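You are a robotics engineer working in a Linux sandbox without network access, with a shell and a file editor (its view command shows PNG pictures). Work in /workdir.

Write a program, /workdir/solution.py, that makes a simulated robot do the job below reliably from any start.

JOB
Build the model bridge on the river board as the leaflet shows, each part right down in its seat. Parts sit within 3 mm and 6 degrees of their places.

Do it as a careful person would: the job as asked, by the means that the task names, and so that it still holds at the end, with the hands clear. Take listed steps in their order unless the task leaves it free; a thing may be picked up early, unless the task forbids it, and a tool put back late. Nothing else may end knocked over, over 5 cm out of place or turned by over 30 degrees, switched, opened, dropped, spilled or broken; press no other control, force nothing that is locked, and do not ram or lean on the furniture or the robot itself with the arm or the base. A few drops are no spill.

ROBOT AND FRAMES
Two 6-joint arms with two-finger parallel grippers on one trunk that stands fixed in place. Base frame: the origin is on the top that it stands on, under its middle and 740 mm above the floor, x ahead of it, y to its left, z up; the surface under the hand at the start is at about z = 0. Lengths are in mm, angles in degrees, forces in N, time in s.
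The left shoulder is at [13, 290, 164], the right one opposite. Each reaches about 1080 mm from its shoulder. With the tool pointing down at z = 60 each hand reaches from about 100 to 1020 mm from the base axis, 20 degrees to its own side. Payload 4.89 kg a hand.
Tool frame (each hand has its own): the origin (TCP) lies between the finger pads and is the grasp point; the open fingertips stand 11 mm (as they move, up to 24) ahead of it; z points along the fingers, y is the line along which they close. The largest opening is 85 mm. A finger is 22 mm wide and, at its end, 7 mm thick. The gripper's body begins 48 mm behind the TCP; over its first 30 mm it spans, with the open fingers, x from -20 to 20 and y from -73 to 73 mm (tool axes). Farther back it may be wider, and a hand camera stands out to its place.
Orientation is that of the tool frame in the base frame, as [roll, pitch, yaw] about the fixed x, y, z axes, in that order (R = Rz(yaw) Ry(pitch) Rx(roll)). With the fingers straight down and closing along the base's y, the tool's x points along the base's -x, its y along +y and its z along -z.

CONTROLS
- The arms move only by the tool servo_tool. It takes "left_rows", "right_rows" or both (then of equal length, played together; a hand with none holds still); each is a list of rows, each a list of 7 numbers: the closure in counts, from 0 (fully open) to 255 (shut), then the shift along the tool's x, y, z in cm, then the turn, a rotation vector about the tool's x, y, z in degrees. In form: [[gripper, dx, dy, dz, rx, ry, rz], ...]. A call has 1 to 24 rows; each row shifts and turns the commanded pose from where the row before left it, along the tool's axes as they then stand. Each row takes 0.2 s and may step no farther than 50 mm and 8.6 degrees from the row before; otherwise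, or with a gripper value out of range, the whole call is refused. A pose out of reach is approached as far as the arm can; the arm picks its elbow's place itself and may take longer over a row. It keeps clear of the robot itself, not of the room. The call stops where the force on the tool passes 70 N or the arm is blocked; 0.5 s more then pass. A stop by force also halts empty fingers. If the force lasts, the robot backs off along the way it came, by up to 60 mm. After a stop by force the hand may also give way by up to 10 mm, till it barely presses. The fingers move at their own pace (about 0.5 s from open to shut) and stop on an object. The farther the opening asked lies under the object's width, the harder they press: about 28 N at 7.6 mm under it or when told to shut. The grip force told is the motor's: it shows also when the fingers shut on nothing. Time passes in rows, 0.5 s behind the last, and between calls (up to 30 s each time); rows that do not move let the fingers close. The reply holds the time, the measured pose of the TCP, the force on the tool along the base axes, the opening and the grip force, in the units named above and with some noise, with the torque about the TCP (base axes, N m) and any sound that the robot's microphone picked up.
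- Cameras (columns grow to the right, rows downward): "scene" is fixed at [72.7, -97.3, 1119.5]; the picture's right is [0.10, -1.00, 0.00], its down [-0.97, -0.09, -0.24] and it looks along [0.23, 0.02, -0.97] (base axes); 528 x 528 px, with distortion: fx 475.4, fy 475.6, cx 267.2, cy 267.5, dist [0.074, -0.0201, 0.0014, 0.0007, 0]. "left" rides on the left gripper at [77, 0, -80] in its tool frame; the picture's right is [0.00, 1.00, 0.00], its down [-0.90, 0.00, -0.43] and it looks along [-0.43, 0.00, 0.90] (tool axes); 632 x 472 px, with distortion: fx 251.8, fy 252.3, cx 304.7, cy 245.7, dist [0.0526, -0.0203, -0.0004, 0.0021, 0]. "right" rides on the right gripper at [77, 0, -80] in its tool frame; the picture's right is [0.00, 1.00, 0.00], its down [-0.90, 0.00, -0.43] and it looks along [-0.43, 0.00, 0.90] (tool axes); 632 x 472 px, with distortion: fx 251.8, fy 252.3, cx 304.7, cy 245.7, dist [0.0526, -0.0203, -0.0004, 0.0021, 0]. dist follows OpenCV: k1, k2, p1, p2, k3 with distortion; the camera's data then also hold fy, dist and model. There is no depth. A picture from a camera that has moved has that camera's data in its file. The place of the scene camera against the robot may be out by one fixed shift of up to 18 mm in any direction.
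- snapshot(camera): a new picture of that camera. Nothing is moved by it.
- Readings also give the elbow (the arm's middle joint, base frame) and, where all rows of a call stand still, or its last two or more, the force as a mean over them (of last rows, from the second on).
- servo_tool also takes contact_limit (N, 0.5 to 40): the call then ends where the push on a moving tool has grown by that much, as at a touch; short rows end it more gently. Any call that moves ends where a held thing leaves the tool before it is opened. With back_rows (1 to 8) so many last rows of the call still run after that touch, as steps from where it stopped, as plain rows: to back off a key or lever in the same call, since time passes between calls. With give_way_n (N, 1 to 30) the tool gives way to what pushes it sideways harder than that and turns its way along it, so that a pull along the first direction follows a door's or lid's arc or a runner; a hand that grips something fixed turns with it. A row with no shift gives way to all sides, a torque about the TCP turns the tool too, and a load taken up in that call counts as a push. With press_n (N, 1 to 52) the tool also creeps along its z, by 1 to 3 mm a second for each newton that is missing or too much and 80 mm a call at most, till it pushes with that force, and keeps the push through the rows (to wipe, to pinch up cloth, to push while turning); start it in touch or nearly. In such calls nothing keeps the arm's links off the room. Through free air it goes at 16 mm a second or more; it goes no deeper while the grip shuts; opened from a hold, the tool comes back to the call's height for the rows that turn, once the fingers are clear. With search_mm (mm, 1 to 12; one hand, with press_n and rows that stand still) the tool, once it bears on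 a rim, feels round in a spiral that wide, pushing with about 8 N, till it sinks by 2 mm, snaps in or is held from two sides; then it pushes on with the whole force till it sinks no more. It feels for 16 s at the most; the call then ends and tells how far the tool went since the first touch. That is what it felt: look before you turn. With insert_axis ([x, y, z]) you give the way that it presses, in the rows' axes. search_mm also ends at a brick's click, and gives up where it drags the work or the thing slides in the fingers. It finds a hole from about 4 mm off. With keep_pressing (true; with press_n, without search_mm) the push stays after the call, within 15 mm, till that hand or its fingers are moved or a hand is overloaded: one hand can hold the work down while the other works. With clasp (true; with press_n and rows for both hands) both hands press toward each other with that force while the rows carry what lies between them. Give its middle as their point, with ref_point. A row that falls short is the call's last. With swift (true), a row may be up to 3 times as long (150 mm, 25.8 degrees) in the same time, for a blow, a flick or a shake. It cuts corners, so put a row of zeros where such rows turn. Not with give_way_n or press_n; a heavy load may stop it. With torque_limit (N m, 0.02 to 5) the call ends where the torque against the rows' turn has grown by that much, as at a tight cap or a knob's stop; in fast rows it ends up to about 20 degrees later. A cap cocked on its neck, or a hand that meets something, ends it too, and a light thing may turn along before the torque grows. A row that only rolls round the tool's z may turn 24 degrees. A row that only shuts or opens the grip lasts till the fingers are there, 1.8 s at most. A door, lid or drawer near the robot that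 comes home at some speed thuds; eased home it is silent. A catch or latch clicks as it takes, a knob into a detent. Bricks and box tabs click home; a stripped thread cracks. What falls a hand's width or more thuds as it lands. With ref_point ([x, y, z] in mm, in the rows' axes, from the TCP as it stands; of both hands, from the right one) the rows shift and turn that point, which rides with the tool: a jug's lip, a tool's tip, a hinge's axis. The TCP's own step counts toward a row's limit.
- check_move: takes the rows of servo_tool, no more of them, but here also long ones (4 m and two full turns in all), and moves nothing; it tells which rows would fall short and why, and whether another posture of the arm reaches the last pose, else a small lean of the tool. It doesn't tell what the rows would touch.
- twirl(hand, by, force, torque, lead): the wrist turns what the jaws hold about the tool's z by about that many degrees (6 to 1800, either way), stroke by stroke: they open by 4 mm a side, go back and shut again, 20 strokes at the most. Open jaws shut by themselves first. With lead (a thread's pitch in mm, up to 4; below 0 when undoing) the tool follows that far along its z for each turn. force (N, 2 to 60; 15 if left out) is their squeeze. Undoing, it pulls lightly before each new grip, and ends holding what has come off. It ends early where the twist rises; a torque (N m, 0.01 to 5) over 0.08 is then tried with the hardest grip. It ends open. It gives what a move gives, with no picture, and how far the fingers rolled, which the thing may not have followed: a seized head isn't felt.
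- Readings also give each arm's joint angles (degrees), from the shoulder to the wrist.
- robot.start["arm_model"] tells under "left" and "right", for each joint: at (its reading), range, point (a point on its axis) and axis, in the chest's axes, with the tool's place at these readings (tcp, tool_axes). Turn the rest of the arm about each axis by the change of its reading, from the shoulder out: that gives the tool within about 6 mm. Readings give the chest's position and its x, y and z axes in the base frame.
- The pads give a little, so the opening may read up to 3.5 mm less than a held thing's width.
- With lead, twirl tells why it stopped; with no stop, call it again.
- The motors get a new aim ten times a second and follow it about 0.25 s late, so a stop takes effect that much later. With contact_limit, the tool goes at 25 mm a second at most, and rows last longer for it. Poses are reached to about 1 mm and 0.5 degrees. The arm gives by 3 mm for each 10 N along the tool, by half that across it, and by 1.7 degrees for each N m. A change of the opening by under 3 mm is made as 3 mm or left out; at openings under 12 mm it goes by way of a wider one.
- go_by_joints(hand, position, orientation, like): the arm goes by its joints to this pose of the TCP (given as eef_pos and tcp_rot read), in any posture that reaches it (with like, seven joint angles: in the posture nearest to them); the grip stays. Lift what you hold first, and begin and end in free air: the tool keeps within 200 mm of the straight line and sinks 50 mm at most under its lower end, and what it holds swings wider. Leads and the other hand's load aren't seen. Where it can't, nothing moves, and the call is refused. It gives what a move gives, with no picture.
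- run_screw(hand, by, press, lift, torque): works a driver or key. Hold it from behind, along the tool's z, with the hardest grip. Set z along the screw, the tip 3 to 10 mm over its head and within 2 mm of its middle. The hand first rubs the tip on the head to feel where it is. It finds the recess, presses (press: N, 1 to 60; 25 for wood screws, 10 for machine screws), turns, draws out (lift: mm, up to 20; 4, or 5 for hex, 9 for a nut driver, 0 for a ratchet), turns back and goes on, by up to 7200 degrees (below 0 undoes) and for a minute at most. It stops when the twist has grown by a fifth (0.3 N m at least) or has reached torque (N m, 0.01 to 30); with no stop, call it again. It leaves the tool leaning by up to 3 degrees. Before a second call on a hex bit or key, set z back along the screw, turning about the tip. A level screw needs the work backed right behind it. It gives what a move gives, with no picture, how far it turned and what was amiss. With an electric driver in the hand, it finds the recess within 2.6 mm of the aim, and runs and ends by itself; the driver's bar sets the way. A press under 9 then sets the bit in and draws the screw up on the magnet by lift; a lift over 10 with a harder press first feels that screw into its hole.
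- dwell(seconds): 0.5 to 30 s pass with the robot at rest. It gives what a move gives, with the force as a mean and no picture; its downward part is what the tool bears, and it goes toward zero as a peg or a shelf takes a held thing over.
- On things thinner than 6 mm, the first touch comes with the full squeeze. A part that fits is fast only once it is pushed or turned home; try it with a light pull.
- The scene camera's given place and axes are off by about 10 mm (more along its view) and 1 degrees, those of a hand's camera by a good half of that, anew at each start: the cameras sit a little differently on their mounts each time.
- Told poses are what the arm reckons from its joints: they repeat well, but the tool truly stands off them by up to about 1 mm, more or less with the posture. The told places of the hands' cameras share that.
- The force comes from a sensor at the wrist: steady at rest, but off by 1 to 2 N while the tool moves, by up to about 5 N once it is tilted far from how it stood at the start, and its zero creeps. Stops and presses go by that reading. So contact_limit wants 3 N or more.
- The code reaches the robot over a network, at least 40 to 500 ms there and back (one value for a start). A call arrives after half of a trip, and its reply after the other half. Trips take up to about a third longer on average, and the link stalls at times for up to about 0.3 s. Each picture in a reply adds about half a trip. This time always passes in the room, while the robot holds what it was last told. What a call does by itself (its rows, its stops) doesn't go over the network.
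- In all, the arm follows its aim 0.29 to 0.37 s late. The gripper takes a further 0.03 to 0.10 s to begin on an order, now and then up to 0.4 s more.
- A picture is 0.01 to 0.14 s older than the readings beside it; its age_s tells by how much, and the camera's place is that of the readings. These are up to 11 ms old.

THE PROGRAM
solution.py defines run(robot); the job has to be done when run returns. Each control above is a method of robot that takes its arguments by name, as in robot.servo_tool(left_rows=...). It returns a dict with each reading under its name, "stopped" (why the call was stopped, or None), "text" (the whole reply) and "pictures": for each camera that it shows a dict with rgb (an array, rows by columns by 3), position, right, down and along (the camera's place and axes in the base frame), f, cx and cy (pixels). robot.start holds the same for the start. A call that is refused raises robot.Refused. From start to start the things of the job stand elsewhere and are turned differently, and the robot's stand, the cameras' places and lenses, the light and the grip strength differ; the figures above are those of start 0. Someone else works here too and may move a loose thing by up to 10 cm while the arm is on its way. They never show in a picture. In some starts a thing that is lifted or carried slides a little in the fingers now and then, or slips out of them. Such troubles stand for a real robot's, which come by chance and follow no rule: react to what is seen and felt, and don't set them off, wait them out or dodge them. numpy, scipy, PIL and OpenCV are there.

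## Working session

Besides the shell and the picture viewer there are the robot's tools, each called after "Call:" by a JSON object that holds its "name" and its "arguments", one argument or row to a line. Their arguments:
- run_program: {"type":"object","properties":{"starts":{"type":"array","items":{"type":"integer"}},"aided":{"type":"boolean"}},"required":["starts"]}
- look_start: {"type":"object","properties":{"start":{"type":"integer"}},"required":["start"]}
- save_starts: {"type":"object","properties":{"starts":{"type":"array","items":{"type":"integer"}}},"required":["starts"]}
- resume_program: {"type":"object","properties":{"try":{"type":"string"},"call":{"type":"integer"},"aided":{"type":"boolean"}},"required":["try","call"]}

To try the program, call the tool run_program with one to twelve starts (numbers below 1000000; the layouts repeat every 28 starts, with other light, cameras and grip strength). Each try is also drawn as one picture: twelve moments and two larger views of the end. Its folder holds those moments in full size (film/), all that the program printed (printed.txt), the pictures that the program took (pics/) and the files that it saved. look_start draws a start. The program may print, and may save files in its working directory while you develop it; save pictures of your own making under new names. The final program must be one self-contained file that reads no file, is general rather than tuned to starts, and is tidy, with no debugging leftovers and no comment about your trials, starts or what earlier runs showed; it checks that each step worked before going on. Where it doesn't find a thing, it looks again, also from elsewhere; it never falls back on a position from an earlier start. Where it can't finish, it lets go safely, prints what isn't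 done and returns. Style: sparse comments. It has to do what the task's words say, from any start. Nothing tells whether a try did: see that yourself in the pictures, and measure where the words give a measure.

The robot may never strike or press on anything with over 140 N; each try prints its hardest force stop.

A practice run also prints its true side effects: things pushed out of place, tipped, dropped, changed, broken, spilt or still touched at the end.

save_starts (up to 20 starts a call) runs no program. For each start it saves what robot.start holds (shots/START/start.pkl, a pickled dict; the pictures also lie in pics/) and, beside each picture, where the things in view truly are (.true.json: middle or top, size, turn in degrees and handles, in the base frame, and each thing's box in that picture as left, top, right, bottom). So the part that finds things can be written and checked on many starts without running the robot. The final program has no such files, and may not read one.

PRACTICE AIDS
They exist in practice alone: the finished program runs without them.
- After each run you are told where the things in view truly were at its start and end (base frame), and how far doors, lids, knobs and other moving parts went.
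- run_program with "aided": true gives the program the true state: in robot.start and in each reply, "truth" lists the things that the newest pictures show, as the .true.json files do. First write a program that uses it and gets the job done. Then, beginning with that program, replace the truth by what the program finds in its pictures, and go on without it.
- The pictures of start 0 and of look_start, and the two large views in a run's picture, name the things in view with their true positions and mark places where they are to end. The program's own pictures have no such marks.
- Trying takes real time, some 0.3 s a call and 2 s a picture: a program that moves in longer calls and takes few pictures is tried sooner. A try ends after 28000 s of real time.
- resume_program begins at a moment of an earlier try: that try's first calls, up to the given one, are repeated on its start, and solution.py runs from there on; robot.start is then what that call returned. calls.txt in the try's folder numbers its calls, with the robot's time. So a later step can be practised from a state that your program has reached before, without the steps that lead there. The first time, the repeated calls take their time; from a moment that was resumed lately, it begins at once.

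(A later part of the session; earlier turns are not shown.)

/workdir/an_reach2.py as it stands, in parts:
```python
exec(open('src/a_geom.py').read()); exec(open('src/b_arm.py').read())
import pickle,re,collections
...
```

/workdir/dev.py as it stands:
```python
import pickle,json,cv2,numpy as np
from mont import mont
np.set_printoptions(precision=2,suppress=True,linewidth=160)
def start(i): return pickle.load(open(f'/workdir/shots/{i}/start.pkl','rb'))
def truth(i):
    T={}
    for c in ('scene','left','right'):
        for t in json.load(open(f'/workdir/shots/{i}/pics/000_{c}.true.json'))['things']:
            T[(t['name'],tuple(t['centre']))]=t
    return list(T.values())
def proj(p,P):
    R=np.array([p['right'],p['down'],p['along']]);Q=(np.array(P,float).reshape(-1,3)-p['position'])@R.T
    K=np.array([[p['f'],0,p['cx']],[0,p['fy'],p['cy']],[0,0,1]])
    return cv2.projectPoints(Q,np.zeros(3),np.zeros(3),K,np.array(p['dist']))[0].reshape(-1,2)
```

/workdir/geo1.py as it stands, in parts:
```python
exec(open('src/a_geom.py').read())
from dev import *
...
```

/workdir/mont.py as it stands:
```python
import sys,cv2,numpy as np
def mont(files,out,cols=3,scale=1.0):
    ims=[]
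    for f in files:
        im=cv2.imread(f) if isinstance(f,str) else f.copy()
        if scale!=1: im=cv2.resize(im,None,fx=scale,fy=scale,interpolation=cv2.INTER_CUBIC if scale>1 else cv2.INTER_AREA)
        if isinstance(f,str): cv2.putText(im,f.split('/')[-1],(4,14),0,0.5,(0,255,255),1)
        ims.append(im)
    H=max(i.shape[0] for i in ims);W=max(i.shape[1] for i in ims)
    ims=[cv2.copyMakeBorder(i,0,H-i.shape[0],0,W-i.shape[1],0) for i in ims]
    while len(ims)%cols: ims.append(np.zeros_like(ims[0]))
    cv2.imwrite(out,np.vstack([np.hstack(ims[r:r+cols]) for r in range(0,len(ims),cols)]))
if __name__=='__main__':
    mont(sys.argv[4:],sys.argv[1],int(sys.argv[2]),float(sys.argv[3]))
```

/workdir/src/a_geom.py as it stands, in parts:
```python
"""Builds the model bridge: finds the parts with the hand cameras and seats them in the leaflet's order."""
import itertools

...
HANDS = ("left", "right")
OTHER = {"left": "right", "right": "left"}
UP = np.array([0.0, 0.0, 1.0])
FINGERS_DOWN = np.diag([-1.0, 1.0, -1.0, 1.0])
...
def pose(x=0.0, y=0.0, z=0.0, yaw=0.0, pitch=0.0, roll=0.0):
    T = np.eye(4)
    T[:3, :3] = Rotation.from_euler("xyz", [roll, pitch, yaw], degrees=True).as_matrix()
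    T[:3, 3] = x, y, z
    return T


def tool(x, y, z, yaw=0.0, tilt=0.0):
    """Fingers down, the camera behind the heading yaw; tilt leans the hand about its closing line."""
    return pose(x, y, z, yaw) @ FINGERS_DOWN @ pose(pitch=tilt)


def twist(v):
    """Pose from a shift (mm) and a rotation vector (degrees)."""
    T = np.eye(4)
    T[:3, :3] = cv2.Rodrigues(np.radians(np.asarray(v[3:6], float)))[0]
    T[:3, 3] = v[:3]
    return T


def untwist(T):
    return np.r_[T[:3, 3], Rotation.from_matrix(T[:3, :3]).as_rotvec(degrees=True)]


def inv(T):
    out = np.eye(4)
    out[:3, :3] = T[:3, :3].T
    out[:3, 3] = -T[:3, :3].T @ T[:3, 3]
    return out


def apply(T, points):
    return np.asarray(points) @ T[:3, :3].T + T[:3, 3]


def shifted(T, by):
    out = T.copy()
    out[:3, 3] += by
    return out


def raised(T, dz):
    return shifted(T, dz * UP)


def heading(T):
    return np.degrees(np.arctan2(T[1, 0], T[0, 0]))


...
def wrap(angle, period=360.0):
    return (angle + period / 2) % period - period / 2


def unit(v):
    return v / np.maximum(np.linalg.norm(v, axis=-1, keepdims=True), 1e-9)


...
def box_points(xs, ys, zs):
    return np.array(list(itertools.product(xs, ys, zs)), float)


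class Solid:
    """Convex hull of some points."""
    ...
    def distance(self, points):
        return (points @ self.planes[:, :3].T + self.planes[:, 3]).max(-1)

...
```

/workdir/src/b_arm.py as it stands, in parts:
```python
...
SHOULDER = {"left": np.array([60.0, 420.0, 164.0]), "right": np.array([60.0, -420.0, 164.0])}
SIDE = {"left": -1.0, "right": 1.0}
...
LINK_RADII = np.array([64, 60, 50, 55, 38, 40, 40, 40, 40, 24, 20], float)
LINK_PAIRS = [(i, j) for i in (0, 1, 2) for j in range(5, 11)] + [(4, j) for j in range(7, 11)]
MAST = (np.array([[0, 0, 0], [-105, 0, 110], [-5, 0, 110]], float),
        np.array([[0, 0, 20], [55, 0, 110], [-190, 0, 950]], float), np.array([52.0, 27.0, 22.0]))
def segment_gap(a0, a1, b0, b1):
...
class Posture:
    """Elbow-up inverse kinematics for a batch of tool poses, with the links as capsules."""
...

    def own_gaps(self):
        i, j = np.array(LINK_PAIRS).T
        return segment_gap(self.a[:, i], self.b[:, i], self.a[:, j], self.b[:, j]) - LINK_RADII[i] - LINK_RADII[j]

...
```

Call:
{"name": "run_program", "arguments": {
  "starts": [1],
  "aided": true
}}

```text
start 1: the program ran to its end; ended at 95 s after 56 calls; force stops 0; side effects: none; picture: runs/006_start1/film.png
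truly, at the start (base frame, mm): river board middle [192.0, 110.0, 10.0], turned -91.0 degrees; bridge pier middle [301.0, 169.0, 23.0], turned -13.0 degrees; road ramp middle [353.0, -344.0, 24.0], turned 146.0 degrees; bridge pier middle [77.0, 217.0, 23.0], turned 141.0 degrees; road ramp middle [176.0, -337.0, 24.0], turned -48.0 degrees; road deck middle [316.0, 452.0, 7.0], turned 3.0 degrees; bridge truss middle [294.0, -36.0, 48.0], turned -80.0 degrees; bridge truss middle [337.0, -29.0, 48.0], turned -80.0 degrees; cross beam middle [272.0, -248.0, 10.0], turned 88.0 degrees; cross beam middle [79.0, -79.0, 10.0], turned -118.0 degrees; cross beam middle [457.0, -226.0, 10.0], turned 173.0 degrees; leaflet middle [502.0, 117.0, 133.0], turned -87.0 degrees; truss holder middle [315.0, -33.0, 13.0], turned -80.0 degrees
truly, at the end (base frame, mm): river board middle [192.0, 110.0, 10.0], turned -91.0 degrees; bridge pier middle [301.0, 169.0, 23.0], turned -13.0 degrees; road ramp middle [353.0, -344.0, 24.0], turned 146.0 degrees; bridge pier middle [77.0, 217.0, 23.0], turned 141.0 degrees; road ramp middle [176.0, -337.0, 24.0], turned -48.0 degrees; road deck middle [316.0, 452.0, 7.0], turned 3.0 degrees; bridge truss middle [294.0, -36.0, 48.0], turned -80.0 degrees; bridge truss middle [337.0, -29.0, 48.0], turned -80.0 degrees; cross beam middle [272.0, -248.0, 10.0], turned 88.0 degrees; cross beam middle [79.0, -79.0, 10.0], turned -118.0 degrees; cross beam middle [457.0, -226.0, 10.0], turned 173.0 degrees; truss holder middle [315.0, -33.0, 13.0], turned -80.0 degrees; leaflet middle [502.0, 117.0, 133.0], turned -87.0 degrees
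0 -0.10  0.00  0.00  0.00] 
x.6 lim    asked [ 0.60  0.00  0.00  0.00  0.00  0.00] meas-cmd [-0.30 -0.10 -0.10  0.00  0.00  0.00] 
x.6 lim    asked [ 0.60  0.00  0.00  0.00  0.00  0.00] meas-cmd [ 0.10  0.10  0.50  0.00  0.00  0.00] 
x.6 lim    asked [ 0.60  0.00  0.00  0.00  0.00  0.00] meas-cmd [-0.50  0.10  0.50  0.00  0.00  0.00] 
x.6 lim    asked [ 0.60  0.00  0.00  0.00  0.00  0.00] meas-cmd [ 0.00  0.30  0.20  0.00  0.00  0.00] 
rz.1       asked [ 0.00  0.00  0.00  0.00 -0.00  0.10] meas-cmd [ 0.00  0.30  0.20  0.00  0.00 -0.10] 
rz.1       asked [ 0.00  0.00  0.00  0.00  0.00  0.10] meas-cmd [ 0.00  0.30  0.20  0.00  0.00 -0.20] 
rz.1       asked [ 0.00  0.00  0.00  0.00  0.00  0.10] meas-cmd [ 0.20 -0.70  0.50 -0.00  0.00  0.20] 
rz.1       asked [ 0.00  0.00  0.00  0.00  0.00  0.10] meas-cmd [ 0.10 -0.70  0.40 -0.00  0.00  0.10] 
rz.1       asked [ 0.00  0.00  0.00  0.00  0.00  0.10] meas-cmd [ 0.09 -0.70  0.40 -0.00  0.00 -0.00] 
rz.1       asked [ 0.00  0.00  0.00  0.00  0.00  0.10] meas-cmd [ 0.09 -0.70  0.40 -0.00  0.00 -0.10] 
rz.3       asked [ 0.00  0.00  0.00  0.00  0.00 -0.30] meas-cmd [ 0.10 -0.70  0.40 -0.00  0.00  0.20] 
rz.3       asked [ 0.00  0.00  0.00  0.00  0.00 -0.30] meas-cmd [ 0.20 -0.70  0.50 -0.00  0.00 -0.00] 
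rz.3       asked [ 0.00  0.00  0.00  0.00  0.00 -0.30] meas-cmd [ 0.20 -0.70  0.50 -0.00 -0.00  0.30] 
rz.3       asked [ 0.00  0.00  0.00  0.00  0.00 -0.30] meas-cmd [ 0.21 -0.70  0.50  0.00 -0.00  0.10] 
rz5        asked [ 0.00  0.00  0.00  0.00 -0.00  5.00] meas-cmd [ 0.15 -0.71  0.60 -0.00  0.00 -0.10] 
rz5        asked [ 0.00  0.00  0.00  0.00  0.00 -5.00] meas-cmd [ 0.21 -0.70  0.60  0.00 -0.00 -0.10] 
rz5        asked [ 0.00  0.00  0.00  0.00 -0.00  5.00] meas-cmd [ 0.15 -0.71  0.70  0.00  0.00 -0.10] 
rz5        asked [ 0.00  0.00  0.00  0.00  0.00 -5.00] meas-cmd [ 0.21 -0.70  0.60 -0.00 -0.00  0.10] 
there+back asked [ 0.00  0.00  0.00  0.00  0.00  0.00] meas-cmd [ 0.10  0.00  0.80 -0.00 -0.00  0.10] 
there+back asked [ 0.00  0.00  0.00  0.00  0.00  0.00] meas-cmd [ 0.00 -0.10  0.00 -0.00 -0.00  0.10] 
there+back asked [ 0.00  0.00  0.00  0.00  0.00  0.00] meas-cmd [-0.00  0.10  0.10 -0.00 -0.00  0.10] 
x.5 give   asked [ 0.50 -0.00  0.00  0.00  0.00  0.00] meas-cmd [-0.50  0.10  0.10 -0.00 -0.00  0.10] 
x.5 give   asked [ 0.50  0.00  0.00  0.00  0.00  0.00] meas-cmd [-0.10  0.41  0.30 -0.00 -0.00  0.10] 
x.5 give   asked [ 0.50 -0.00  0.00  0.00  0.00  0.00] meas-cmd [-0.60  0.41  0.30 -0.00 -0.00  0.10]
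```

```bash
cd /workdir; head -32 runs/006_start1/printed.txt | sed 's/asked//;s/meas-cmd//;s/0\.00/0/g' | cut -c1-220
```

```text
long        [ 180    0   60    0    0    0]  [-0.10  0.30  0  0  0  0] 
x20         [20 -0  0  0  0  0]  [ 0.10  0.10  0.20  0  0  0] 
x20         [-20   0   0   0   0   0]  [ 0.40  0.30  0  0  0  0] 
x20         [20 -0  0  0  0  0]  [ 0.20 -0.20  0.10  0  0  0] 
x20         [-20   0   0   0   0   0]  [ 0.10  0.10  0.10  0  0  0] 
x20         [20 -0  0  0  0  0]  [ 0.50 -0.30  0.40  0  0  0] 
z20 lim     [  0   0  20   0   0   0]  [ 0.20 -0.50 -0.10  0  0  0] 
z20 lim     [  0  -0 -20   0   0   0]  [ 0.70 -0.30  0.30  0  0  0] 
z20 lim     [  0   0  20   0   0   0]  [ 0.50 -0.30  0.10  0  0  0] 
z20 lim     [  0  -0 -20   0   0   0]  [ 0.60 -0.10 -0.10  0  0  0] 
x.1         [ 0.10  0  0  0  0  0]  [ 0.50 -0 -0.10  0  0  0] 
x.1         [ 0.10  0  0  0  0  0]  [ 0.40 -0 -0.10  0  0  0] 
x.1         [ 0.10  0  0  0  0  0]  [ 0.40 -0 -0.10  0  0  0] 
x.1         [ 0.10  0  0  0  0  0]  [ 0.20 -0 -0.10  0  0  0] 
x.1         [ 0.10  0  0  0  0  0]  [ 0.20 -0 -0.10  0  0  0] 
x.1         [ 0.10  0  0  0  0  0]  [ 0 -0 -0.10  0  0  0] 
x.1         [ 0.10  0  0  0  0  0]  [ 0 -0 -0.10  0  0  0] 
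x.1         [ 0.10  0  0  0  0  0]  [-0.20 -0 -0.10  0  0  0] 
y.3         [ 0  0.30  0  0  0  0]  [-0.20 -0.30 -0.10  0  0  0] 
y.3         [ 0  0.30  0  0  0  0]  [-0.20 -0.60 -0.10  0  0  0] 
y.3         [ 0  0.30  0  0  0  0]  [ 0.60 -0  0.10  0  0  0] 
y.3         [ 0  0.30  0  0  0  0]  [ 0.60 -0.30  0.10  0  0  0] 
y.3         [ 0  0.30  0  0  0  0]  [ 0.60 -0.60  0.10  0  0  0] 
y.3         [ 0  0.30  0  0  0  0]  [ 0  0.40  0.10  0  0  0] 
x.6         [-0.60  0  0  0  0  0]  [-0.20 -0.20  0.10  0  0  0] 
x.6         [-0.60  0  0  0  0  0]  [ 0.50 -0.20  0.10  0  0  0] 
x.6         [-0.60  0  0  0  0  0]  [ 0.10 -0.30 -0.20  0  0  0] 
x.6         [-0.60  0  0  0  0  0]  [ 0.70 -0.30 -0.20  0  0  0] 
6*y.1       [ 0 -0.60  0  0  0  0]  [-0.20 -0  0.20  0  0  0] 
6*y.1       [ 0 -0.60  0  0  0  0]  [ 0 -0.60  0.20  0  0  0] 
6*y.1       [ 0 -0.60  0  0  0  0]  [ 0 -0  0.20  0  0  0] 
6*y.1       [ 0 -0.60  0  0  0  0]  [ 0.30 -0.10 -0.10  0  0  0] 
```

```bash
cd /workdir; cat > geo3.py <<'EOF'
from geo1 import *
x=np.load('x1.npy')
log=pickle.load(open('runs/005_start0/log.pkl','rb'))
def tip(g): return np.interp(g,[0,18,32,45,65,85.2],[24.1,24.2,23.4,21.8,17.4,10.9])
def parts(g):
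    t=tip(g);h=g/2;out=[]
    for s in(1,-1):
        out.append(np.r_[box_points((-11,11),(s*h,s*(h+7)),(t,t-38)),box_points((-8,8),(s*(h+14),),(t-20,t-38))])
        out.append(np.r_[box_points((-13.5,13.5),(s*(h+1),s*(h+20)),(t-36,t-50)),box_points((-13.5,13.5),(s*(h*.55+50),),(t*.4-50,t*.4-66)),box_points((-19.5,19.5),(s*(h+1),s*(h+14)),(t-38,t-50)),box_points((-19.5,19.5),(s*7,s*30),(-75,-82))])
    out.append(np.r_[box_points((-20,20),(-36,36),(-62,-100)),box_points((-31,31),(-20,20),(-64,-100))])
    return out
M=np.eye(4);M[:3,:3]=Rotation.from_matrix(np.c_[[0,1,0],[-.9026,0,-.4304],[-.4304,0,.9026]]).as_matrix();M[:3,3]=77,0,-80
ims=[]
for g,r in log[:7:2]:
    p=r['pictures']['left'];im=cv2.resize((255*(p['rgb'][:,:,::-1]/255)**.55).astype('u1'),None,fx=1.5,fy=1.5,interpolation=cv2.INTER_CUBIC)
    for P in parts(g):
        Q=apply(inv(M@twist(x[:6])),P);uv=(Q[:,:2]/Q[:,2:].clip(3)*252+[304.7,245.7]+.5)*1.5-.5
        cv2.polylines(im,[cv2.convexHull(uv.astype('i4'))],True,(0,255,0),1)
    ims.append(im[300:])
mont(ims,'v/m.png',2)
EOF
python3 geo3.py
```

```text
(no output)
```

View /workdir/v/m.png

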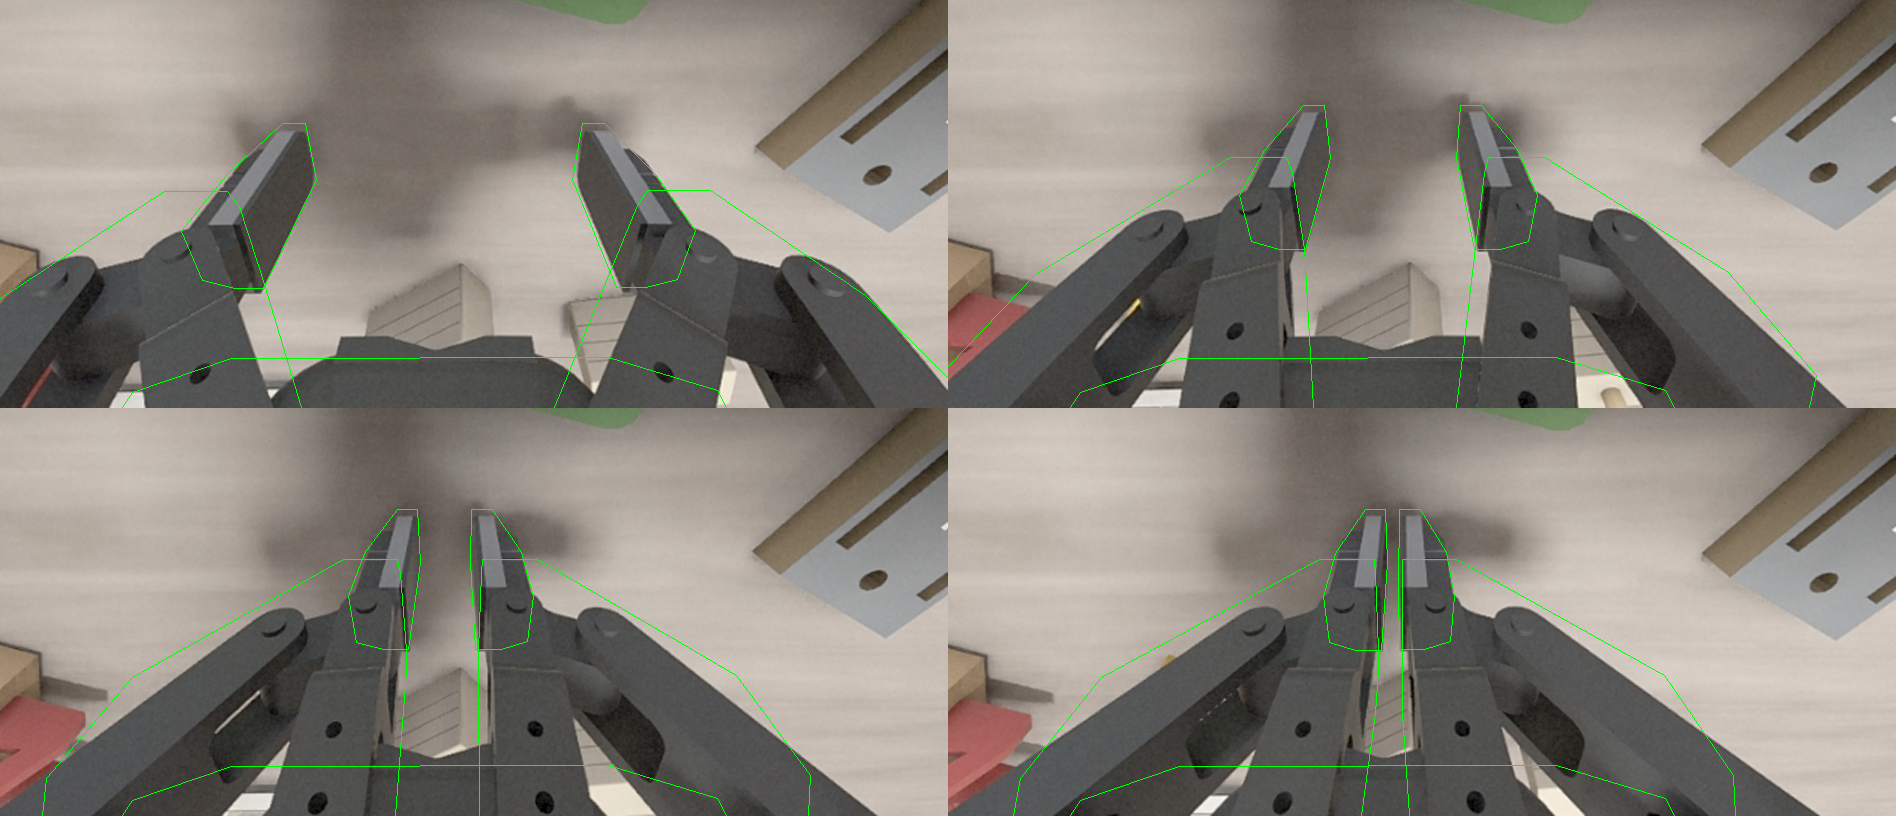

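```bash
cd /workdir; python3 - <<'EOF'
s=open('src/b_arm.py').read()
s=s[:s.index('    def own_gaps')]+'''    def gaps_to(self, a, b, radii):
        gaps = segment_gap(self.a[:, :, None], self.b[:, :, None], a, b) - LINK_RADII[:, None] - radii
        return gaps.min((1, 2))

    def slack(self):
        """For each pose, the room to spare before the arm would refuse it for its joints, itself or the mast."""
        i, j = np.array(LINK_PAIRS).T
        own = segment_gap(self.a[:, i], self.b[:, i], self.a[:, j], self.b[:, j]) - LINK_RADII[i] - LINK_RADII[j]
        own = (own - np.where(j == 10, 22, 38)).min(1)
        return np.where(self.within, np.minimum(own, self.gaps_to(*MAST) - 16), -99.0)

    def slack_to(self, other, index=0):
        return self.gaps_to(other.a[index], other.b[index], LINK_RADII).min() - 42


def fingertip(gap):
    return float(np.interp(gap, [0, 18, 32, 45, 65, 85], [24.1, 24.2, 23.4, 21.8, 17.4, 10.9]))


def gripper_pieces(gap):
    """Corner points of the two fingers, their linkages and the palm, in the tool frame."""
    tip, half, pieces = fingertip(gap), gap / 2, []
    for s in (1, -1):
        pieces.append(np.r_[box_points((-11, 11), (s * half, s * (half + 7)), (tip, tip - 38)),
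                            box_points((-8, 8), (s * (half + 13),), (tip - 20, tip - 38))])
        pieces.append(np.r_[box_points((-13.5, 13.5), (s * (half + 1), s * (half + 19)), (tip - 38, tip - 50)),
                            box_points((-13.5, 13.5), (s * (0.6 * half + 47),), (0.6 * tip - 55, 0.6 * tip - 72)),
                            box_points((-19.5, 19.5), (s * half, s * (half + 14)), (tip - 50,)),
                            box_points((-19.5, 19.5), (s * 6, s * 30), (-75, -82))])
    pieces.append(np.r_[box_points((-20, 20), (-36, 36), (-62, -140)), box_points((-37, 37), (-18, 18), (-64, -140))])
    return pieces


def surface_points(corners, step):
    points = []
    for a, b, c in corners[ConvexHull(corners).simplices]:
        n = int(max(np.linalg.norm(b - a), np.linalg.norm(c - a), np.linalg.norm(c - b)) / step * 1.5) + 1
        points += [a + (b - a) * i / n + (c - a) * j / n for i in range(n + 1) for j in range(n + 1 - i)]
    points = np.array(points)
    return np.r_[corners, points[np.unique(np.round(points / step), axis=0, return_index=True)[1]]]


@functools.cache
def hand_cloud(gap):
    pieces = gripper_pieces(gap) + [box_points((58, 98), (-24, 24), (-70, -112)), box_points((30, 70), (-12, 12), (-92, -125))]
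    return np.vstack([surface_points(p, 4.0 if i in (0, 2) else 8.0) for i, p in enumerate(pieces)])


def clearance(poses, cloud, solids):
    """Least distance between the cloud, carried through the poses, and the solids."""
    poses = np.asarray(poses).reshape(-1, 4, 4)
    points = (cloud @ poses[:, :3, :3].transpose(0, 2, 1) + poses[:, None, :3, 3])
    low, high, least = points.min(1), points.max(1), 40.0
    for solid in solids:
        near = ((low < solid.points.max(0) + least) & (high > solid.points.min(0) - least)).all(1)
        if near.any():
            least = min(least, solid.distance(points[near].reshape(-1, 3)).min())
    return least


def link_clearance(posture, solids):
    t = np.linspace(0, 1, 9)[:, None, None, None]
    points = posture.a[:, 3:9] * (1 - t) + posture.b[:, 3:9] * t
    return min([(points[..., 2] - LINK_RADII[3:9]).min()] + [(s.distance(points) - LINK_RADII[3:9]).min() for s in solids])


def between(A, B, step=30.0, turn=8.0):
    """Poses on the straight way from A (left out) to B."""
    spin = untwist(inv(A) @ B)[3:]
    shift = B[:3, 3] - A[:3, 3]
    n = max(1, int(np.ceil(max(np.linalg.norm(shift) / step, np.linalg.norm(spin) / turn))))
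    return [shifted(A @ twist(np.r_[0, 0, 0, spin * i / n]), shift * i / n) for i in range(1, n + 1)]


def sweep(hand, A, B, arc):
    """Poses from A (left out) to B, straight or round the shoulder, turning the way that the wrist allows."""
    ends = Posture(hand, [A, B])
    yaws, swings = [], []
    for T, guess in zip((A, B), ends.pan + ends.roll):
        axis = np.cross(-UP, T[:3, 2])
        swing = unit(axis) * np.degrees(np.arccos(np.clip(-T[2, 2], -1, 1)))
        yaw = guess + wrap(heading(twist(np.r_[0, 0, 0, -swing]) @ T @ FINGERS_DOWN) - guess)
        yaws.append(yaw)
        swings.append(pose(yaw=-yaw)[:3, :3] @ swing)
    t = np.linspace(0, 1, 60)[:, None]
    path = A[:3, 3] * (1 - t) + B[:3, 3] * t
    if arc:
        a, b = (complex(*(T[:2, 3] - SHOULDER[hand][:2])) for T in (A, B))
        z = (abs(a) * (1 - t) + abs(b) * t) * np.exp(1j * (np.angle(a) * (1 - t) + np.angle(b) * t))
        path[:, :2] = SHOULDER[hand][:2] + np.c_[z.real, z.imag]
    length = np.linalg.norm(np.diff(path, axis=0), axis=1).sum()
    turn = np.hypot(yaws[1] - yaws[0], np.linalg.norm(swings[1] - swings[0]))
    poses = []
    for s in np.linspace(0, 1, int(max(length / 44, turn / 8)) + 2)[1:]:
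        place = [np.interp(s, t[:, 0], path[:, k]) for k in range(3)]
        swing = twist(np.r_[0, 0, 0, swings[0] * (1 - s) + swings[1] * s])
        poses.append(pose(*place, yaws[0] * (1 - s) + yaws[1] * s) @ swing @ FINGERS_DOWN)
    return poses
'''
open('src/b_arm.py','w').write(s)
s=open('src/a_geom.py').read().replace('import itertools','import functools\nimport itertools')
open('src/a_geom.py','w').write(s)
EOF
cat > src/e_motion.py <<'EOF'
# ---------------------------------------------------------------- moving

class Setback(Exception):
    """A step did not work out; the caller may look again and try otherwise."""


def rest_poses(hand):
    poses = []
    for angle, span, z in itertools.product((10, -15, 35, -40, 60, 90, 120), (400, 300), (380, 500)):
        a = -SIDE[hand] * angle
        poses.append(tool(*(SHOULDER[hand] + apply(pose(yaw=a), [span, 0, 0]))[:2], z, a))
    return [T for T, slack in zip(poses, Posture(hand, poses).slack()) if slack > 10]


class Arms:
    """Plays paths on the arms and keeps track of the commanded poses."""

    def __init__(self, robot, obstacles):
        self.robot, self.reading, self.obstacles = robot, robot.start, obstacles
        self.aim = {h: self.measured(h) for h in HANDS}
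        self.doubt = {h: np.full(6, 0.3) for h in HANDS}
        self.counts = {h: 0 for h in HANDS}
        self.load = {h: np.zeros((0, 3)) for h in HANDS}
        self.rests = {h: rest_poses(h) for h in HANDS}
        self.rest_postures = {h: Posture(h, self.rests[h]) for h in HANDS}

    def measured(self, hand):
        return pose(*self.reading[hand + "_eef_pos"], *self.reading[hand + "_tcp_rot"][::-1])

    def gap(self, hand):
        return self.reading[hand + "_finger_gap"]

    def force(self, hand):
        return np.array(self.reading.get(hand + "_mean force") or self.reading[hand + "_wrist_force"], float)

    def rows(self, hand, poses):
        steps = [untwist(inv(a) @ b) * [0.1, 0.1, 0.1, 1, 1, 1] for a, b in zip([self.aim[hand]] + poses, poses)]
        return [[self.counts[hand], *map(float, step)] for step in steps]

    def play(self, hand, poses=(), still=0, **options):
        """Runs through the poses; gives the reason of a stop, or None."""
        poses = list(poses)
        poses += [poses[-1] if poses else self.aim[hand]] * still
        for i in range(0, len(poses), 24):
            chunk = poses[i:i + 24]
            self.reading = self.robot.servo_tool(**{hand + "_rows": self.rows(hand, chunk)}, **options)
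            stop = self.reading["stopped"]
            error = untwist(inv(chunk[-1]) @ self.measured(hand))
            if stop or "press_n" in options or np.abs(error).max() > 6:
                self.aim[hand], self.doubt[hand] = self.measured(hand), np.ones(6)
                if stop or "press_n" not in options:
                    return stop or "fell short"
            else:
                self.aim[hand] = chunk[-1]
        if still and not options:
            self.settle_aim(hand)
        return None

    def settle_aim(self, hand):
        """Each resting pose scatters about the commanded one, so their running mean tells where that lies."""
        gain = self.doubt[hand] / (self.doubt[hand] + 1)
        self.aim[hand] = self.aim[hand] @ twist(gain * untwist(inv(self.aim[hand]) @ self.measured(hand)))
        self.doubt[hand] = gain + 0.05

    def line(self, hand, goal, step=30.0, still=0, **options):
        return self.play(hand, between(self.aim[hand], goal, step), still, **options)

    def set_opening(self, hand, gap):
        self.counts[hand] = int(np.clip(round(255 - 3 * gap), 0, 255))

    def reachable(self, hand, poses):
        spaced = [poses[i] for i in np.unique(np.linspace(0, len(poses) - 1, 25).round().astype(int)[1:])]
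        try:
            return "fall short" not in self.robot.check_move(**{hand + "_rows": self.rows(hand, spaced)})["text"]
        except self.robot.Refused:
            return False

    def routes(self, hand, start, goal):
        """Ways that rise, cross over and come down again, clear of the room and of the arm itself."""
        solids = self.obstacles()
        cloud = np.r_[hand_cloud(round(85 - self.counts[hand] / 3, -1) + 5)[::5], self.load[hand]]
        low = [apply(T, cloud)[:, 2].min() - T[2, 3] for T in (start, goal)]
        for level, detour, arc in itertools.product((120, 160, 220, 300), (None, 400, 520, 330), (False, True)):
            A, B = (raised(T, max(0.0, level - z - T[2, 3])) for T, z in zip((start, goal), low))
            stops = [A, B]
            if detour:
                half = sweep(hand, A, B, True)
                middle = half[(len(half) - 1) // 2].copy()
                middle[:2, 3] = SHOULDER[hand][:2] + detour * unit(middle[:2, 3] - SHOULDER[hand][:2])
                stops.insert(1, middle)
            across = [T for a, b in zip(stops, stops[1:]) for T in sweep(hand, a, b, arc)]
            path = (between(start, A, 40) if A[2, 3] > start[2, 3] else []) + across
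            path += between(B, goal, 35) if B[2, 3] > goal[2, 3] else []
            posture = Posture(hand, path)
            needed = min(0.0, Posture(hand, start).slack()[0] - 1)
            if posture.slack().min() < needed or np.abs(np.diff(posture.roll)).max(initial=0) > 90:
                continue
            if clearance([A] + across, cloud, solids) > 14 and link_clearance(posture, solids) > 15:
                yield path, posture

    def rests_clear_of(self, hand, posture):
        return [T for i, T in enumerate(self.rests[hand]) if posture.slack_to(self.rest_postures[hand], i) > 0]

    def make_way(self, hand, posture):
        """Takes this arm to a resting pose that is clear of the other arm's coming postures."""
        if posture.slack_to(Posture(hand, self.aim[hand])) > 0:
            return True
        for T in self.rests_clear_of(hand, posture)[:6]:
            if self.travel(hand, T, polite=True):
                return True
        return False

    def travel(self, hand, goal, then=(), polite=False):
        """Goes to the goal through free air; the poses in then, which are to follow, have to be open as well."""
        other, then = OTHER[hand], list(then)
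        for disturb in (False,) if polite else (False, True):
            for path, _ in itertools.islice(self.routes(hand, self.aim[hand], goal), 8):
                posture = Posture(hand, path + then)
                if posture.slack_to(Posture(other, self.aim[other])) <= 0:
                    if not (disturb and self.make_way(other, posture)):
                        continue
                if self.reachable(hand, path + then):
                    stop = self.play(hand, path, still=2)
                    if stop:
                        raise Setback(f"the {hand} hand was stopped on its way: {stop}")
                    return True
        return False
EOF
cat > t_surv.py <<'EOF'
import pickle
def run(robot):
    tr=robot.start['truth']; b=[t for t in tr if t['name']=='river board'][0]['centre']
    leaf=[Solid(box_points((400,800),(b[1]-400,b[1]+400),(0,265)))]
    A=Arms(robot,lambda:leaf); log=[]
    for h in HANDS:
        if A.aim[h][2,3]<330: A.line(h,raised(A.aim[h],330-A.aim[h][2,3]))
    for h in HANDS:
        s=-SIDE[h]
        for T in (tool(430,s*380,330,0,10),tool(260,s*130,320,-s*10,15),tool(270,s*110,200,-s*90,0),tool(230,s*20,200,0,15),tool(170,s*80,200,s*60,0)):
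            ok=A.travel(h,T); print(h,T[:3,3],ok,A.reading['t'])
            if ok: log.append((h,dict(A.reading),robot.snapshot(camera=h)))
    pickle.dump(log,open('log.pkl','wb'))
EOF
cat src/a_geom.py src/b_arm.py src/e_motion.py t_surv.py > solution.py
```

```text
(no output)
```

Call:
{"name": "run_program", "arguments": {
  "starts": [0,2,5,7,13,24],
  "aided": true
}}

```text
start 0: the program ran to its end; ended at 38 s after 34 calls; force stops 0; side effects: none; picture: runs/007_start0/film.png
truly, at the start (base frame, mm): river board middle [198.0, 80.0, 10.0], turned 75.0 degrees; bridge pier middle [454.0, 220.0, 23.0], turned -143.0 degrees; road ramp middle [203.0, -286.0, 24.0], turned 10.0 degrees; bridge pier middle [461.0, 317.0, 23.0], turned -171.0 degrees; road ramp middle [366.0, -448.0, 24.0], turned 16.0 degrees; road deck middle [290.0, 425.0, 7.0], turned -31.0 degrees; bridge truss middle [410.0, -4.0, 48.0], turned -113.0 degrees; bridge truss middle [451.0, -21.0, 48.0], turned -113.0 degrees; cross beam middle [445.0, 116.0, 10.0], turned -127.0 degrees; cross beam middle [450.0, -378.0, 10.0], turned -112.0 degrees; cross beam middle [488.0, -232.0, 10.0], turned -99.0 degrees; leaflet middle [615.0, 6.0, 133.0], turned -89.0 degrees; truss holder middle [430.0, -13.0, 13.0], turned -113.0 degrees
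truly, at the end (base frame, mm): river board middle [198.0, 80.0, 10.0], turned 75.0 degrees; bridge pier middle [454.0, 220.0, 23.0], turned -143.0 degrees; road ramp middle [203.0, -286.0, 24.0], turned 10.0 degrees; bridge pier middle [461.0, 317.0, 23.0], turned -171.0 degrees; road ramp middle [366.0, -448.0, 24.0], turned 16.0 degrees; road deck middle [290.0, 425.0, 7.0], turned -31.0 degrees; bridge truss middle [410.0, -4.0, 48.0], turned -113.0 degrees; bridge truss middle [451.0, -21.0, 48.0], turned -113.0 degrees; cross beam middle [445.0, 116.0, 10.0], turned -127.0 degrees; cross beam middle [450.0, -378.0, 10.0], turned -112.0 degrees; cross beam middle [488.0, -232.0, 10.0], turned -99.0 degrees; truss holder middle [430.0, -13.0, 13.0], turned -113.0 degrees; antler piece middle [315.0, 549.0, 56.0], turned -90.0 degrees; slotted holder middle [315.0, 625.0, 13.0], turned -90.0 degrees
left [430. 380. 330.] True 4.8
left [260. 130. 320.] True 7.7
left [270. 110. 200.] True 11.5
left [230.  20. 200.] True 15.4
left [170.  80. 200.] True 18.5
right [ 430. -380.  330.] True 20.4
right [ 260. -130.  320.] True 23.3
right [ 270. -110.  200.] True 27.0
right [230. -20. 200.] True 34.8
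right [170. -80. 200.] True 37.9

start 2: the program ran to its end; ended at 46 s after 33 calls; force stops 0; side effects: none; picture: runs/007_start2/film.png
truly, at the start (base frame, mm): river board middle [199.0, 34.0, 10.0], turned 80.0 degrees; bridge pier middle [314.0, 323.0, 23.0], turned -107.0 degrees; road ramp middle [282.0, -327.0, 24.0], turned 92.0 degrees; bridge pier middle [409.0, 339.0, 23.0], turned 141.0 degrees; road ramp middle [121.0, -297.0, 24.0], turned 140.0 degrees; road deck middle [387.0, 471.0, 7.0], turned -20.0 degrees; bridge truss middle [348.0, 44.0, 48.0], turned -97.0 degrees; bridge truss middle [392.0, 39.0, 48.0], turned -97.0 degrees; cross beam middle [395.0, -198.0, 10.0], turned -140.0 degrees; cross beam middle [355.0, -92.0, 10.0], turned -59.0 degrees; cross beam middle [461.0, -264.0, 10.0], turned 53.0 degrees; leaflet middle [556.0, 60.0, 133.0], turned -87.0 degrees; truss holder middle [370.0, 42.0, 13.0], turned -97.0 degrees
truly, at the end (base frame, mm): river board middle [199.0, 34.0, 10.0], turned 80.0 degrees; bridge pier middle [314.0, 323.0, 23.0], turned -107.0 degrees; road ramp middle [282.0, -327.0, 24.0], turned 92.0 degrees; bridge pier middle [409.0, 339.0, 23.0], turned 141.0 degrees; road ramp middle [121.0, -297.0, 24.0], turned 140.0 degrees; road deck middle [387.0, 471.0, 7.0], turned -20.0 degrees; bridge truss middle [348.0, 44.0, 48.0], turned -97.0 degrees; bridge truss middle [392.0, 39.0, 48.0], turned -97.0 degrees; cross beam middle [395.0, -198.0, 10.0], turned -140.0 degrees; cross beam middle [355.0, -92.0, 10.0], turned -59.0 degrees; cross beam middle [461.0, -264.0, 10.0], turned 53.0 degrees; truss holder middle [370.0, 42.0, 13.0], turned -97.0 degrees; antler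 piece middle [265.0, 599.0, 56.0], turned -90.0 degrees; moose muzzle middle [265.0, 637.0, 38.0], turned -90.0 degrees; leaflet middle [556.0, 60.0, 133.0], turned -87.0 degrees
left [430. 380. 330.] True 5.2
left [260. 130. 320.] True 8.8
left [270. 110. 200.] True 13.2
left [230.  20. 200.] True 17.8
left [170.  80. 200.] True 21.6
right [ 430. -380.  330.] True 25.0
right [ 260. -130.  320.] True 28.6
right [ 270. -110.  200.] True 32.9
right [230. -20. 200.] True 41.9
right [170. -80. 200.] True 45.7

start 5: the program ran to its end; ended at 35 s after 33 calls; force stops 0; side effects: none; picture: runs/007_start5/film.png
truly, at the start (base frame, mm): river board middle [140.0, 68.0, 10.0], turned -91.0 degrees; bridge pier middle [307.0, 236.0, 23.0], turned 21.0 degrees; road ramp middle [221.0, -219.0, 24.0], turned -8.0 degrees; bridge pier middle [-82.0, 80.0, 23.0], turned -135.0 degrees; road ramp middle [350.0, -345.0, 24.0], turned -122.0 degrees; road deck middle [218.0, 410.0, 7.0], turned -43.0 degrees; bridge truss middle [264.0, 65.0, 48.0], turned -110.0 degrees; bridge truss middle [306.0, 50.0, 48.0], turned -110.0 degrees; cross beam middle [244.0, 239.0, 10.0], turned 49.0 degrees; cross beam middle [376.0, -234.0, 10.0], turned -92.0 degrees; leaflet middle [457.0, 51.0, 133.0], turned -90.0 degrees; truss holder middle [285.0, 57.0, 13.0], turned -110.0 degrees
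truly, at the end (base frame, mm): river board middle [140.0, 68.0, 10.0], turned -91.0 degrees; bridge pier middle [307.0, 236.0, 23.0], turned 21.0 degrees; road ramp middle [221.0, -219.0, 24.0], turned -8.0 degrees; bridge pier middle [-82.0, 80.0, 23.0], turned -135.0 degrees; road ramp middle [350.0, -345.0, 24.0], turned -122.0 degrees; road deck middle [218.0, 410.0, 7.0], turned -43.0 degrees; bridge truss middle [264.0, 65.0, 48.0], turned -110.0 degrees; bridge truss middle [306.0, 50.0, 48.0], turned -110.0 degrees; cross beam middle [244.0, 239.0, 10.0], turned 49.0 degrees; cross beam middle [75.0, -283.0, 10.0], turned 21.0 degrees; cross beam middle [376.0, -234.0, 10.0], turned -92.0 degrees; truss holder middle [285.0, 57.0, 13.0], turned -110.0 degrees; leaflet middle [457.0, 51.0, 133.0], turned -90.0 degrees; antler piece middle [165.0, 599.0, 56.0], turned -90.0 degrees
left [430. 380. 330.] True 3.6
left [260. 130. 320.] True 6.3
left [270. 110. 200.] True 9.9
left [230.  20. 200.] True 13.6
left [170.  80. 200.] True 16.5
right [ 430. -380.  330.] True 18.3
right [ 260. -130.  320.] True 21.1
right [ 270. -110.  200.] True 24.6
right [230. -20. 200.] True 32.2
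right [170. -80. 200.] True 35.2

start 7: the program ran to its end; ended at 40 s after 34 calls; force stops 0; side effects: none; picture: runs/007_start7/film.png
truly, at the start (base frame, mm): river board middle [259.0, -13.0, 10.0], turned 88.0 degrees; bridge pier middle [149.0, 277.0, 23.0], turned 1.0 degrees; road ramp middle [498.0, -285.0, 24.0], turned -109.0 degrees; bridge pier middle [285.0, 257.0, 23.0], turned -112.0 degrees; road ramp middle [202.0, -368.0, 24.0], turned -103.0 degrees; road deck middle [242.0, 430.0, 7.0], turned -11.0 degrees; bridge truss middle [377.0, 78.0, 48.0], turned -88.0 degrees; bridge truss middle [421.0, 79.0, 48.0], turned -88.0 degrees; cross beam middle [430.0, -209.0, 10.0], turned 15.0 degrees; cross beam middle [415.0, -351.0, 10.0], turned 14.0 degrees; cross beam middle [410.0, -76.0, 10.0], turned -160.0 degrees; leaflet middle [604.0, 20.0, 133.0], turned -90.0 degrees; truss holder middle [399.0, 79.0, 13.0], turned -88.0 degrees
truly, at the end (base frame, mm): river board middle [259.0, -13.0, 10.0], turned 88.0 degrees; bridge pier middle [149.0, 277.0, 23.0], turned 1.0 degrees; road ramp middle [498.0, -285.0, 24.0], turned -109.0 degrees; bridge pier middle [285.0, 257.0, 23.0], turned -112.0 degrees; road ramp middle [202.0, -368.0, 24.0], turned -103.0 degrees; road deck middle [242.0, 430.0, 7.0], turned -11.0 degrees; bridge truss middle [377.0, 78.0, 48.0], turned -88.0 degrees; bridge truss middle [421.0, 79.0, 48.0], turned -88.0 degrees; cross beam middle [430.0, -209.0, 10.0], turned 15.0 degrees; cross beam middle [415.0, -351.0, 10.0], turned 14.0 degrees; cross beam middle [410.0, -76.0, 10.0], turned -160.0 degrees; truss holder middle [399.0, 79.0, 13.0], turned -88.0 degrees; antler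 piece middle [315.0, 549.0, 56.0], turned -90.0 degrees; moose muzzle middle [315.0, 587.0, 38.0], turned -90.0 degrees; fir sapling middle [315.0, 625.0, 44.0], turned -90.0 degrees; moose scarf middle [315.0, 663.0, 43.0], turned -90.0 degrees
left [430. 380. 330.] True 5.5
left [260. 130. 320.] True 8.4
left [270. 110. 200.] True 12.2
left [230.  20. 200.] True 16.3
left [170.  80. 200.] True 19.6
right [ 430. -380.  330.] True 21.6
right [ 260. -130.  320.] True 24.6
right [ 270. -110.  200.] True 28.3
right [230. -20. 200.] True 36.3
right [170. -80. 200.] True 39.5

start 13: the program ran to its end; ended at 44 s after 34 calls; force stops 0; side effects: none; picture: runs/007_start13/film.png
truly, at the start (base frame, mm): river board middle [238.0, -382.0, 10.0], turned -85.0 degrees; bridge pier middle [342.0, -63.0, 23.0], turned -148.0 degrees; road ramp middle [459.0, -799.0, 24.0], turned 149.0 degrees; bridge pier middle [456.0, -162.0, 23.0], turned 156.0 degrees; road ramp middle [172.0, -743.0, 24.0], turned 150.0 degrees; road deck middle [238.0, 47.0, 7.0], turned -8.0 degrees; bridge truss middle [351.0, -386.0, 48.0], turned -87.0 degrees; bridge truss middle [395.0, -383.0, 48.0], turned -87.0 degrees; cross beam middle [358.0, -237.0, 10.0], turned -57.0 degrees; cross beam middle [365.0, -630.0, 10.0], turned -44.0 degrees; cross beam middle [290.0, -804.0, 10.0], turned 47.0 degrees; truss holder middle [373.0, -385.0, 13.0], turned -87.0 degrees; leaflet middle [604.0, -359.0, 133.0], turned -89.0 degrees; antler piece middle [315.0, 149.0, 56.0], turned -90.0 degrees; moose muzzle middle [315.0, 187.0, 38.0], turned -90.0 degrees
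truly, at the end (base frame, mm): river board middle [238.0, -382.0, 10.0], turned -85.0 degrees; bridge pier middle [342.0, -63.0, 23.0], turned -148.0 degrees; road ramp middle [459.0, -799.0, 24.0], turned 149.0 degrees; bridge pier middle [456.0, -162.0, 23.0], turned 156.0 degrees; road ramp middle [172.0, -743.0, 24.0], turned 150.0 degrees; road deck middle [238.0, 47.0, 7.0], turned -8.0 degrees; bridge truss middle [351.0, -386.0, 48.0], turned -87.0 degrees; bridge truss middle [395.0, -383.0, 48.0], turned -87.0 degrees; cross beam middle [358.0, -237.0, 10.0], turned -57.0 degrees; cross beam middle [365.0, -630.0, 10.0], turned -44.0 degrees; cross beam middle [290.0, -804.0, 10.0], turned 47.0 degrees; antler piece middle [315.0, 149.0, 56.0], turned -90.0 degrees; leaflet middle [604.0, 490.0, 133.0], turned -90.0 degrees; moose muzzle middle [315.0, 187.0, 38.0], turned -90.0 degrees; narrow slotted holder middle [425.0, 530.0, 13.0], turned -90.0 degrees; fir sapling middle [315.0, 225.0, 44.0], turned -90.0 degrees
left [430. 380. 330.] True 6.6
left [260. 130. 320.] True 9.8
left [270. 110. 200.] True 13.9
left [230.  20. 200.] True 18.1
left [170.  80. 200.] True 21.6
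right [ 430. -380.  330.] True 24.0
right [ 260. -130.  320.] True 27.2
right [ 270. -110.  200.] True 31.2
right [230. -20. 200.] True 39.7
right [170. -80. 200.] True 43.3

start 24: the program ran to its end; ended at 38 s after 34 calls; force stops 0; side effects: none; picture: runs/007_start24/film.png
truly, at the start (base frame, mm): river board middle [275.0, 20.0, 10.0], turned -90.0 degrees; bridge pier middle [476.0, 396.0, 23.0], turned -12.0 degrees; road ramp middle [207.0, -300.0, 24.0], turned -177.0 degrees; bridge pier middle [325.0, 316.0, 23.0], turned 5.0 degrees; road ramp middle [235.0, -411.0, 24.0], turned 25.0 degrees; road deck middle [238.0, 411.0, 7.0], turned 10.0 degrees; bridge truss middle [402.0, -63.0, 48.0], turned -107.0 degrees; bridge truss middle [444.0, -76.0, 48.0], turned -107.0 degrees; cross beam middle [139.0, 22.0, 10.0], turned -70.0 degrees; cross beam middle [502.0, -320.0, 10.0], turned 11.0 degrees; cross beam middle [434.0, -222.0, 10.0], turned 83.0 degrees; antler piece middle [315.0, 549.0, 56.0], turned -90.0 degrees; moose muzzle middle [315.0, 587.0, 38.0], turned -90.0 degrees; fir sapling middle [315.0, 625.0, 44.0], turned -90.0 degrees; moose scarf middle [315.0, 663.0, 43.0], turned -90.0 degrees; slotted holder middle [315.0, 625.0, 13.0], turned -90.0 degrees
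truly, at the end (base frame, mm): river board middle [275.0, 20.0, 10.0], turned -90.0 degrees; bridge pier middle [476.0, 396.0, 23.0], turned -12.0 degrees; road ramp middle [207.0, -300.0, 24.0], turned -177.0 degrees; bridge pier middle [325.0, 316.0, 23.0], turned 5.0 degrees; road ramp middle [235.0, -411.0, 24.0], turned 25.0 degrees; road deck middle [238.0, 411.0, 7.0], turned 10.0 degrees; bridge truss middle [402.0, -63.0, 48.0], turned -107.0 degrees; bridge truss middle [444.0, -76.0, 48.0], turned -107.0 degrees; cross beam middle [139.0, 22.0, 10.0], turned -70.0 degrees; cross beam middle [502.0, -320.0, 10.0], turned 11.0 degrees; cross beam middle [434.0, -222.0, 10.0], turned 83.0 degrees; truss holder middle [423.0, -70.0, 13.0], turned -107.0 degrees; antler piece middle [315.0, 549.0, 56.0], turned -90.0 degrees; moose muzzle middle [315.0, 587.0, 38.0], turned -90.0 degrees; slotted holder middle [315.0, 625.0, 13.0], turned -90.0 degrees
left [430. 380. 330.] True 3.9
left [260. 130. 320.] True 6.8
left [270. 110. 200.] True 10.6
left [230.  20. 200.] True 14.5
left [170.  80. 200.] True 17.6
right [ 430. -380.  330.] True 19.9
right [ 260. -130.  320.] True 22.9
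right [ 270. -110.  200.] True 26.6
right [230. -20. 200.] True 34.5
right [170. -80. 200.] True 37.6
```

```bash
cd /workdir; ls runs
```

```text
003_start0
004_start0
005_start0
006_start1
007_start0
007_start13
007_start2
007_start24
007_start5
007_start7
```

```bash
cd /workdir; cat > col1.py <<'EOF'
from dev import *
import glob
from scipy import ndimage
out=[]
for s in (2,5,13,24):
    log=pickle.load(open(f'runs/007_start{s}/log.pkl','rb'))
    h,rd,r=log[0]; p=r['pictures'][h]; im=p['rgb'].astype('f')
    g=cv2.GaussianBlur(im,(0,0),.9)+4; L=np.log(g)
    a=L[...,0]-L[...,1]; b=(L[...,0]+L[...,1])/2-L[...,2]
    m=g.mean(2)>60; m[290:]=False
    a0,b0=np.median(a[m]),np.median(b[m]); print(s,a0,b0,np.median(g[m],0))
    v=np.dstack([128-(b-b0)*700,128-(a-a0)*900,128+(b-b0)*700]).clip(0,255).astype('u1')
    out+= [p['rgb'][:400,:,::-1],v[:400]]
mont(out,'v/m.png',2,1.3)
EOF
python3 col1.py
```

```text
2 0.13077688 0.18516397 [141.16 126.19 108.99]
5 0.10760641 0.1040926 [124.67 113.38 105.27]
13 0.087076664 0.10908222 [108.03  98.13  92.82]
24 0.084270954 0.15134239 [131.58 125.32 109.49]
```

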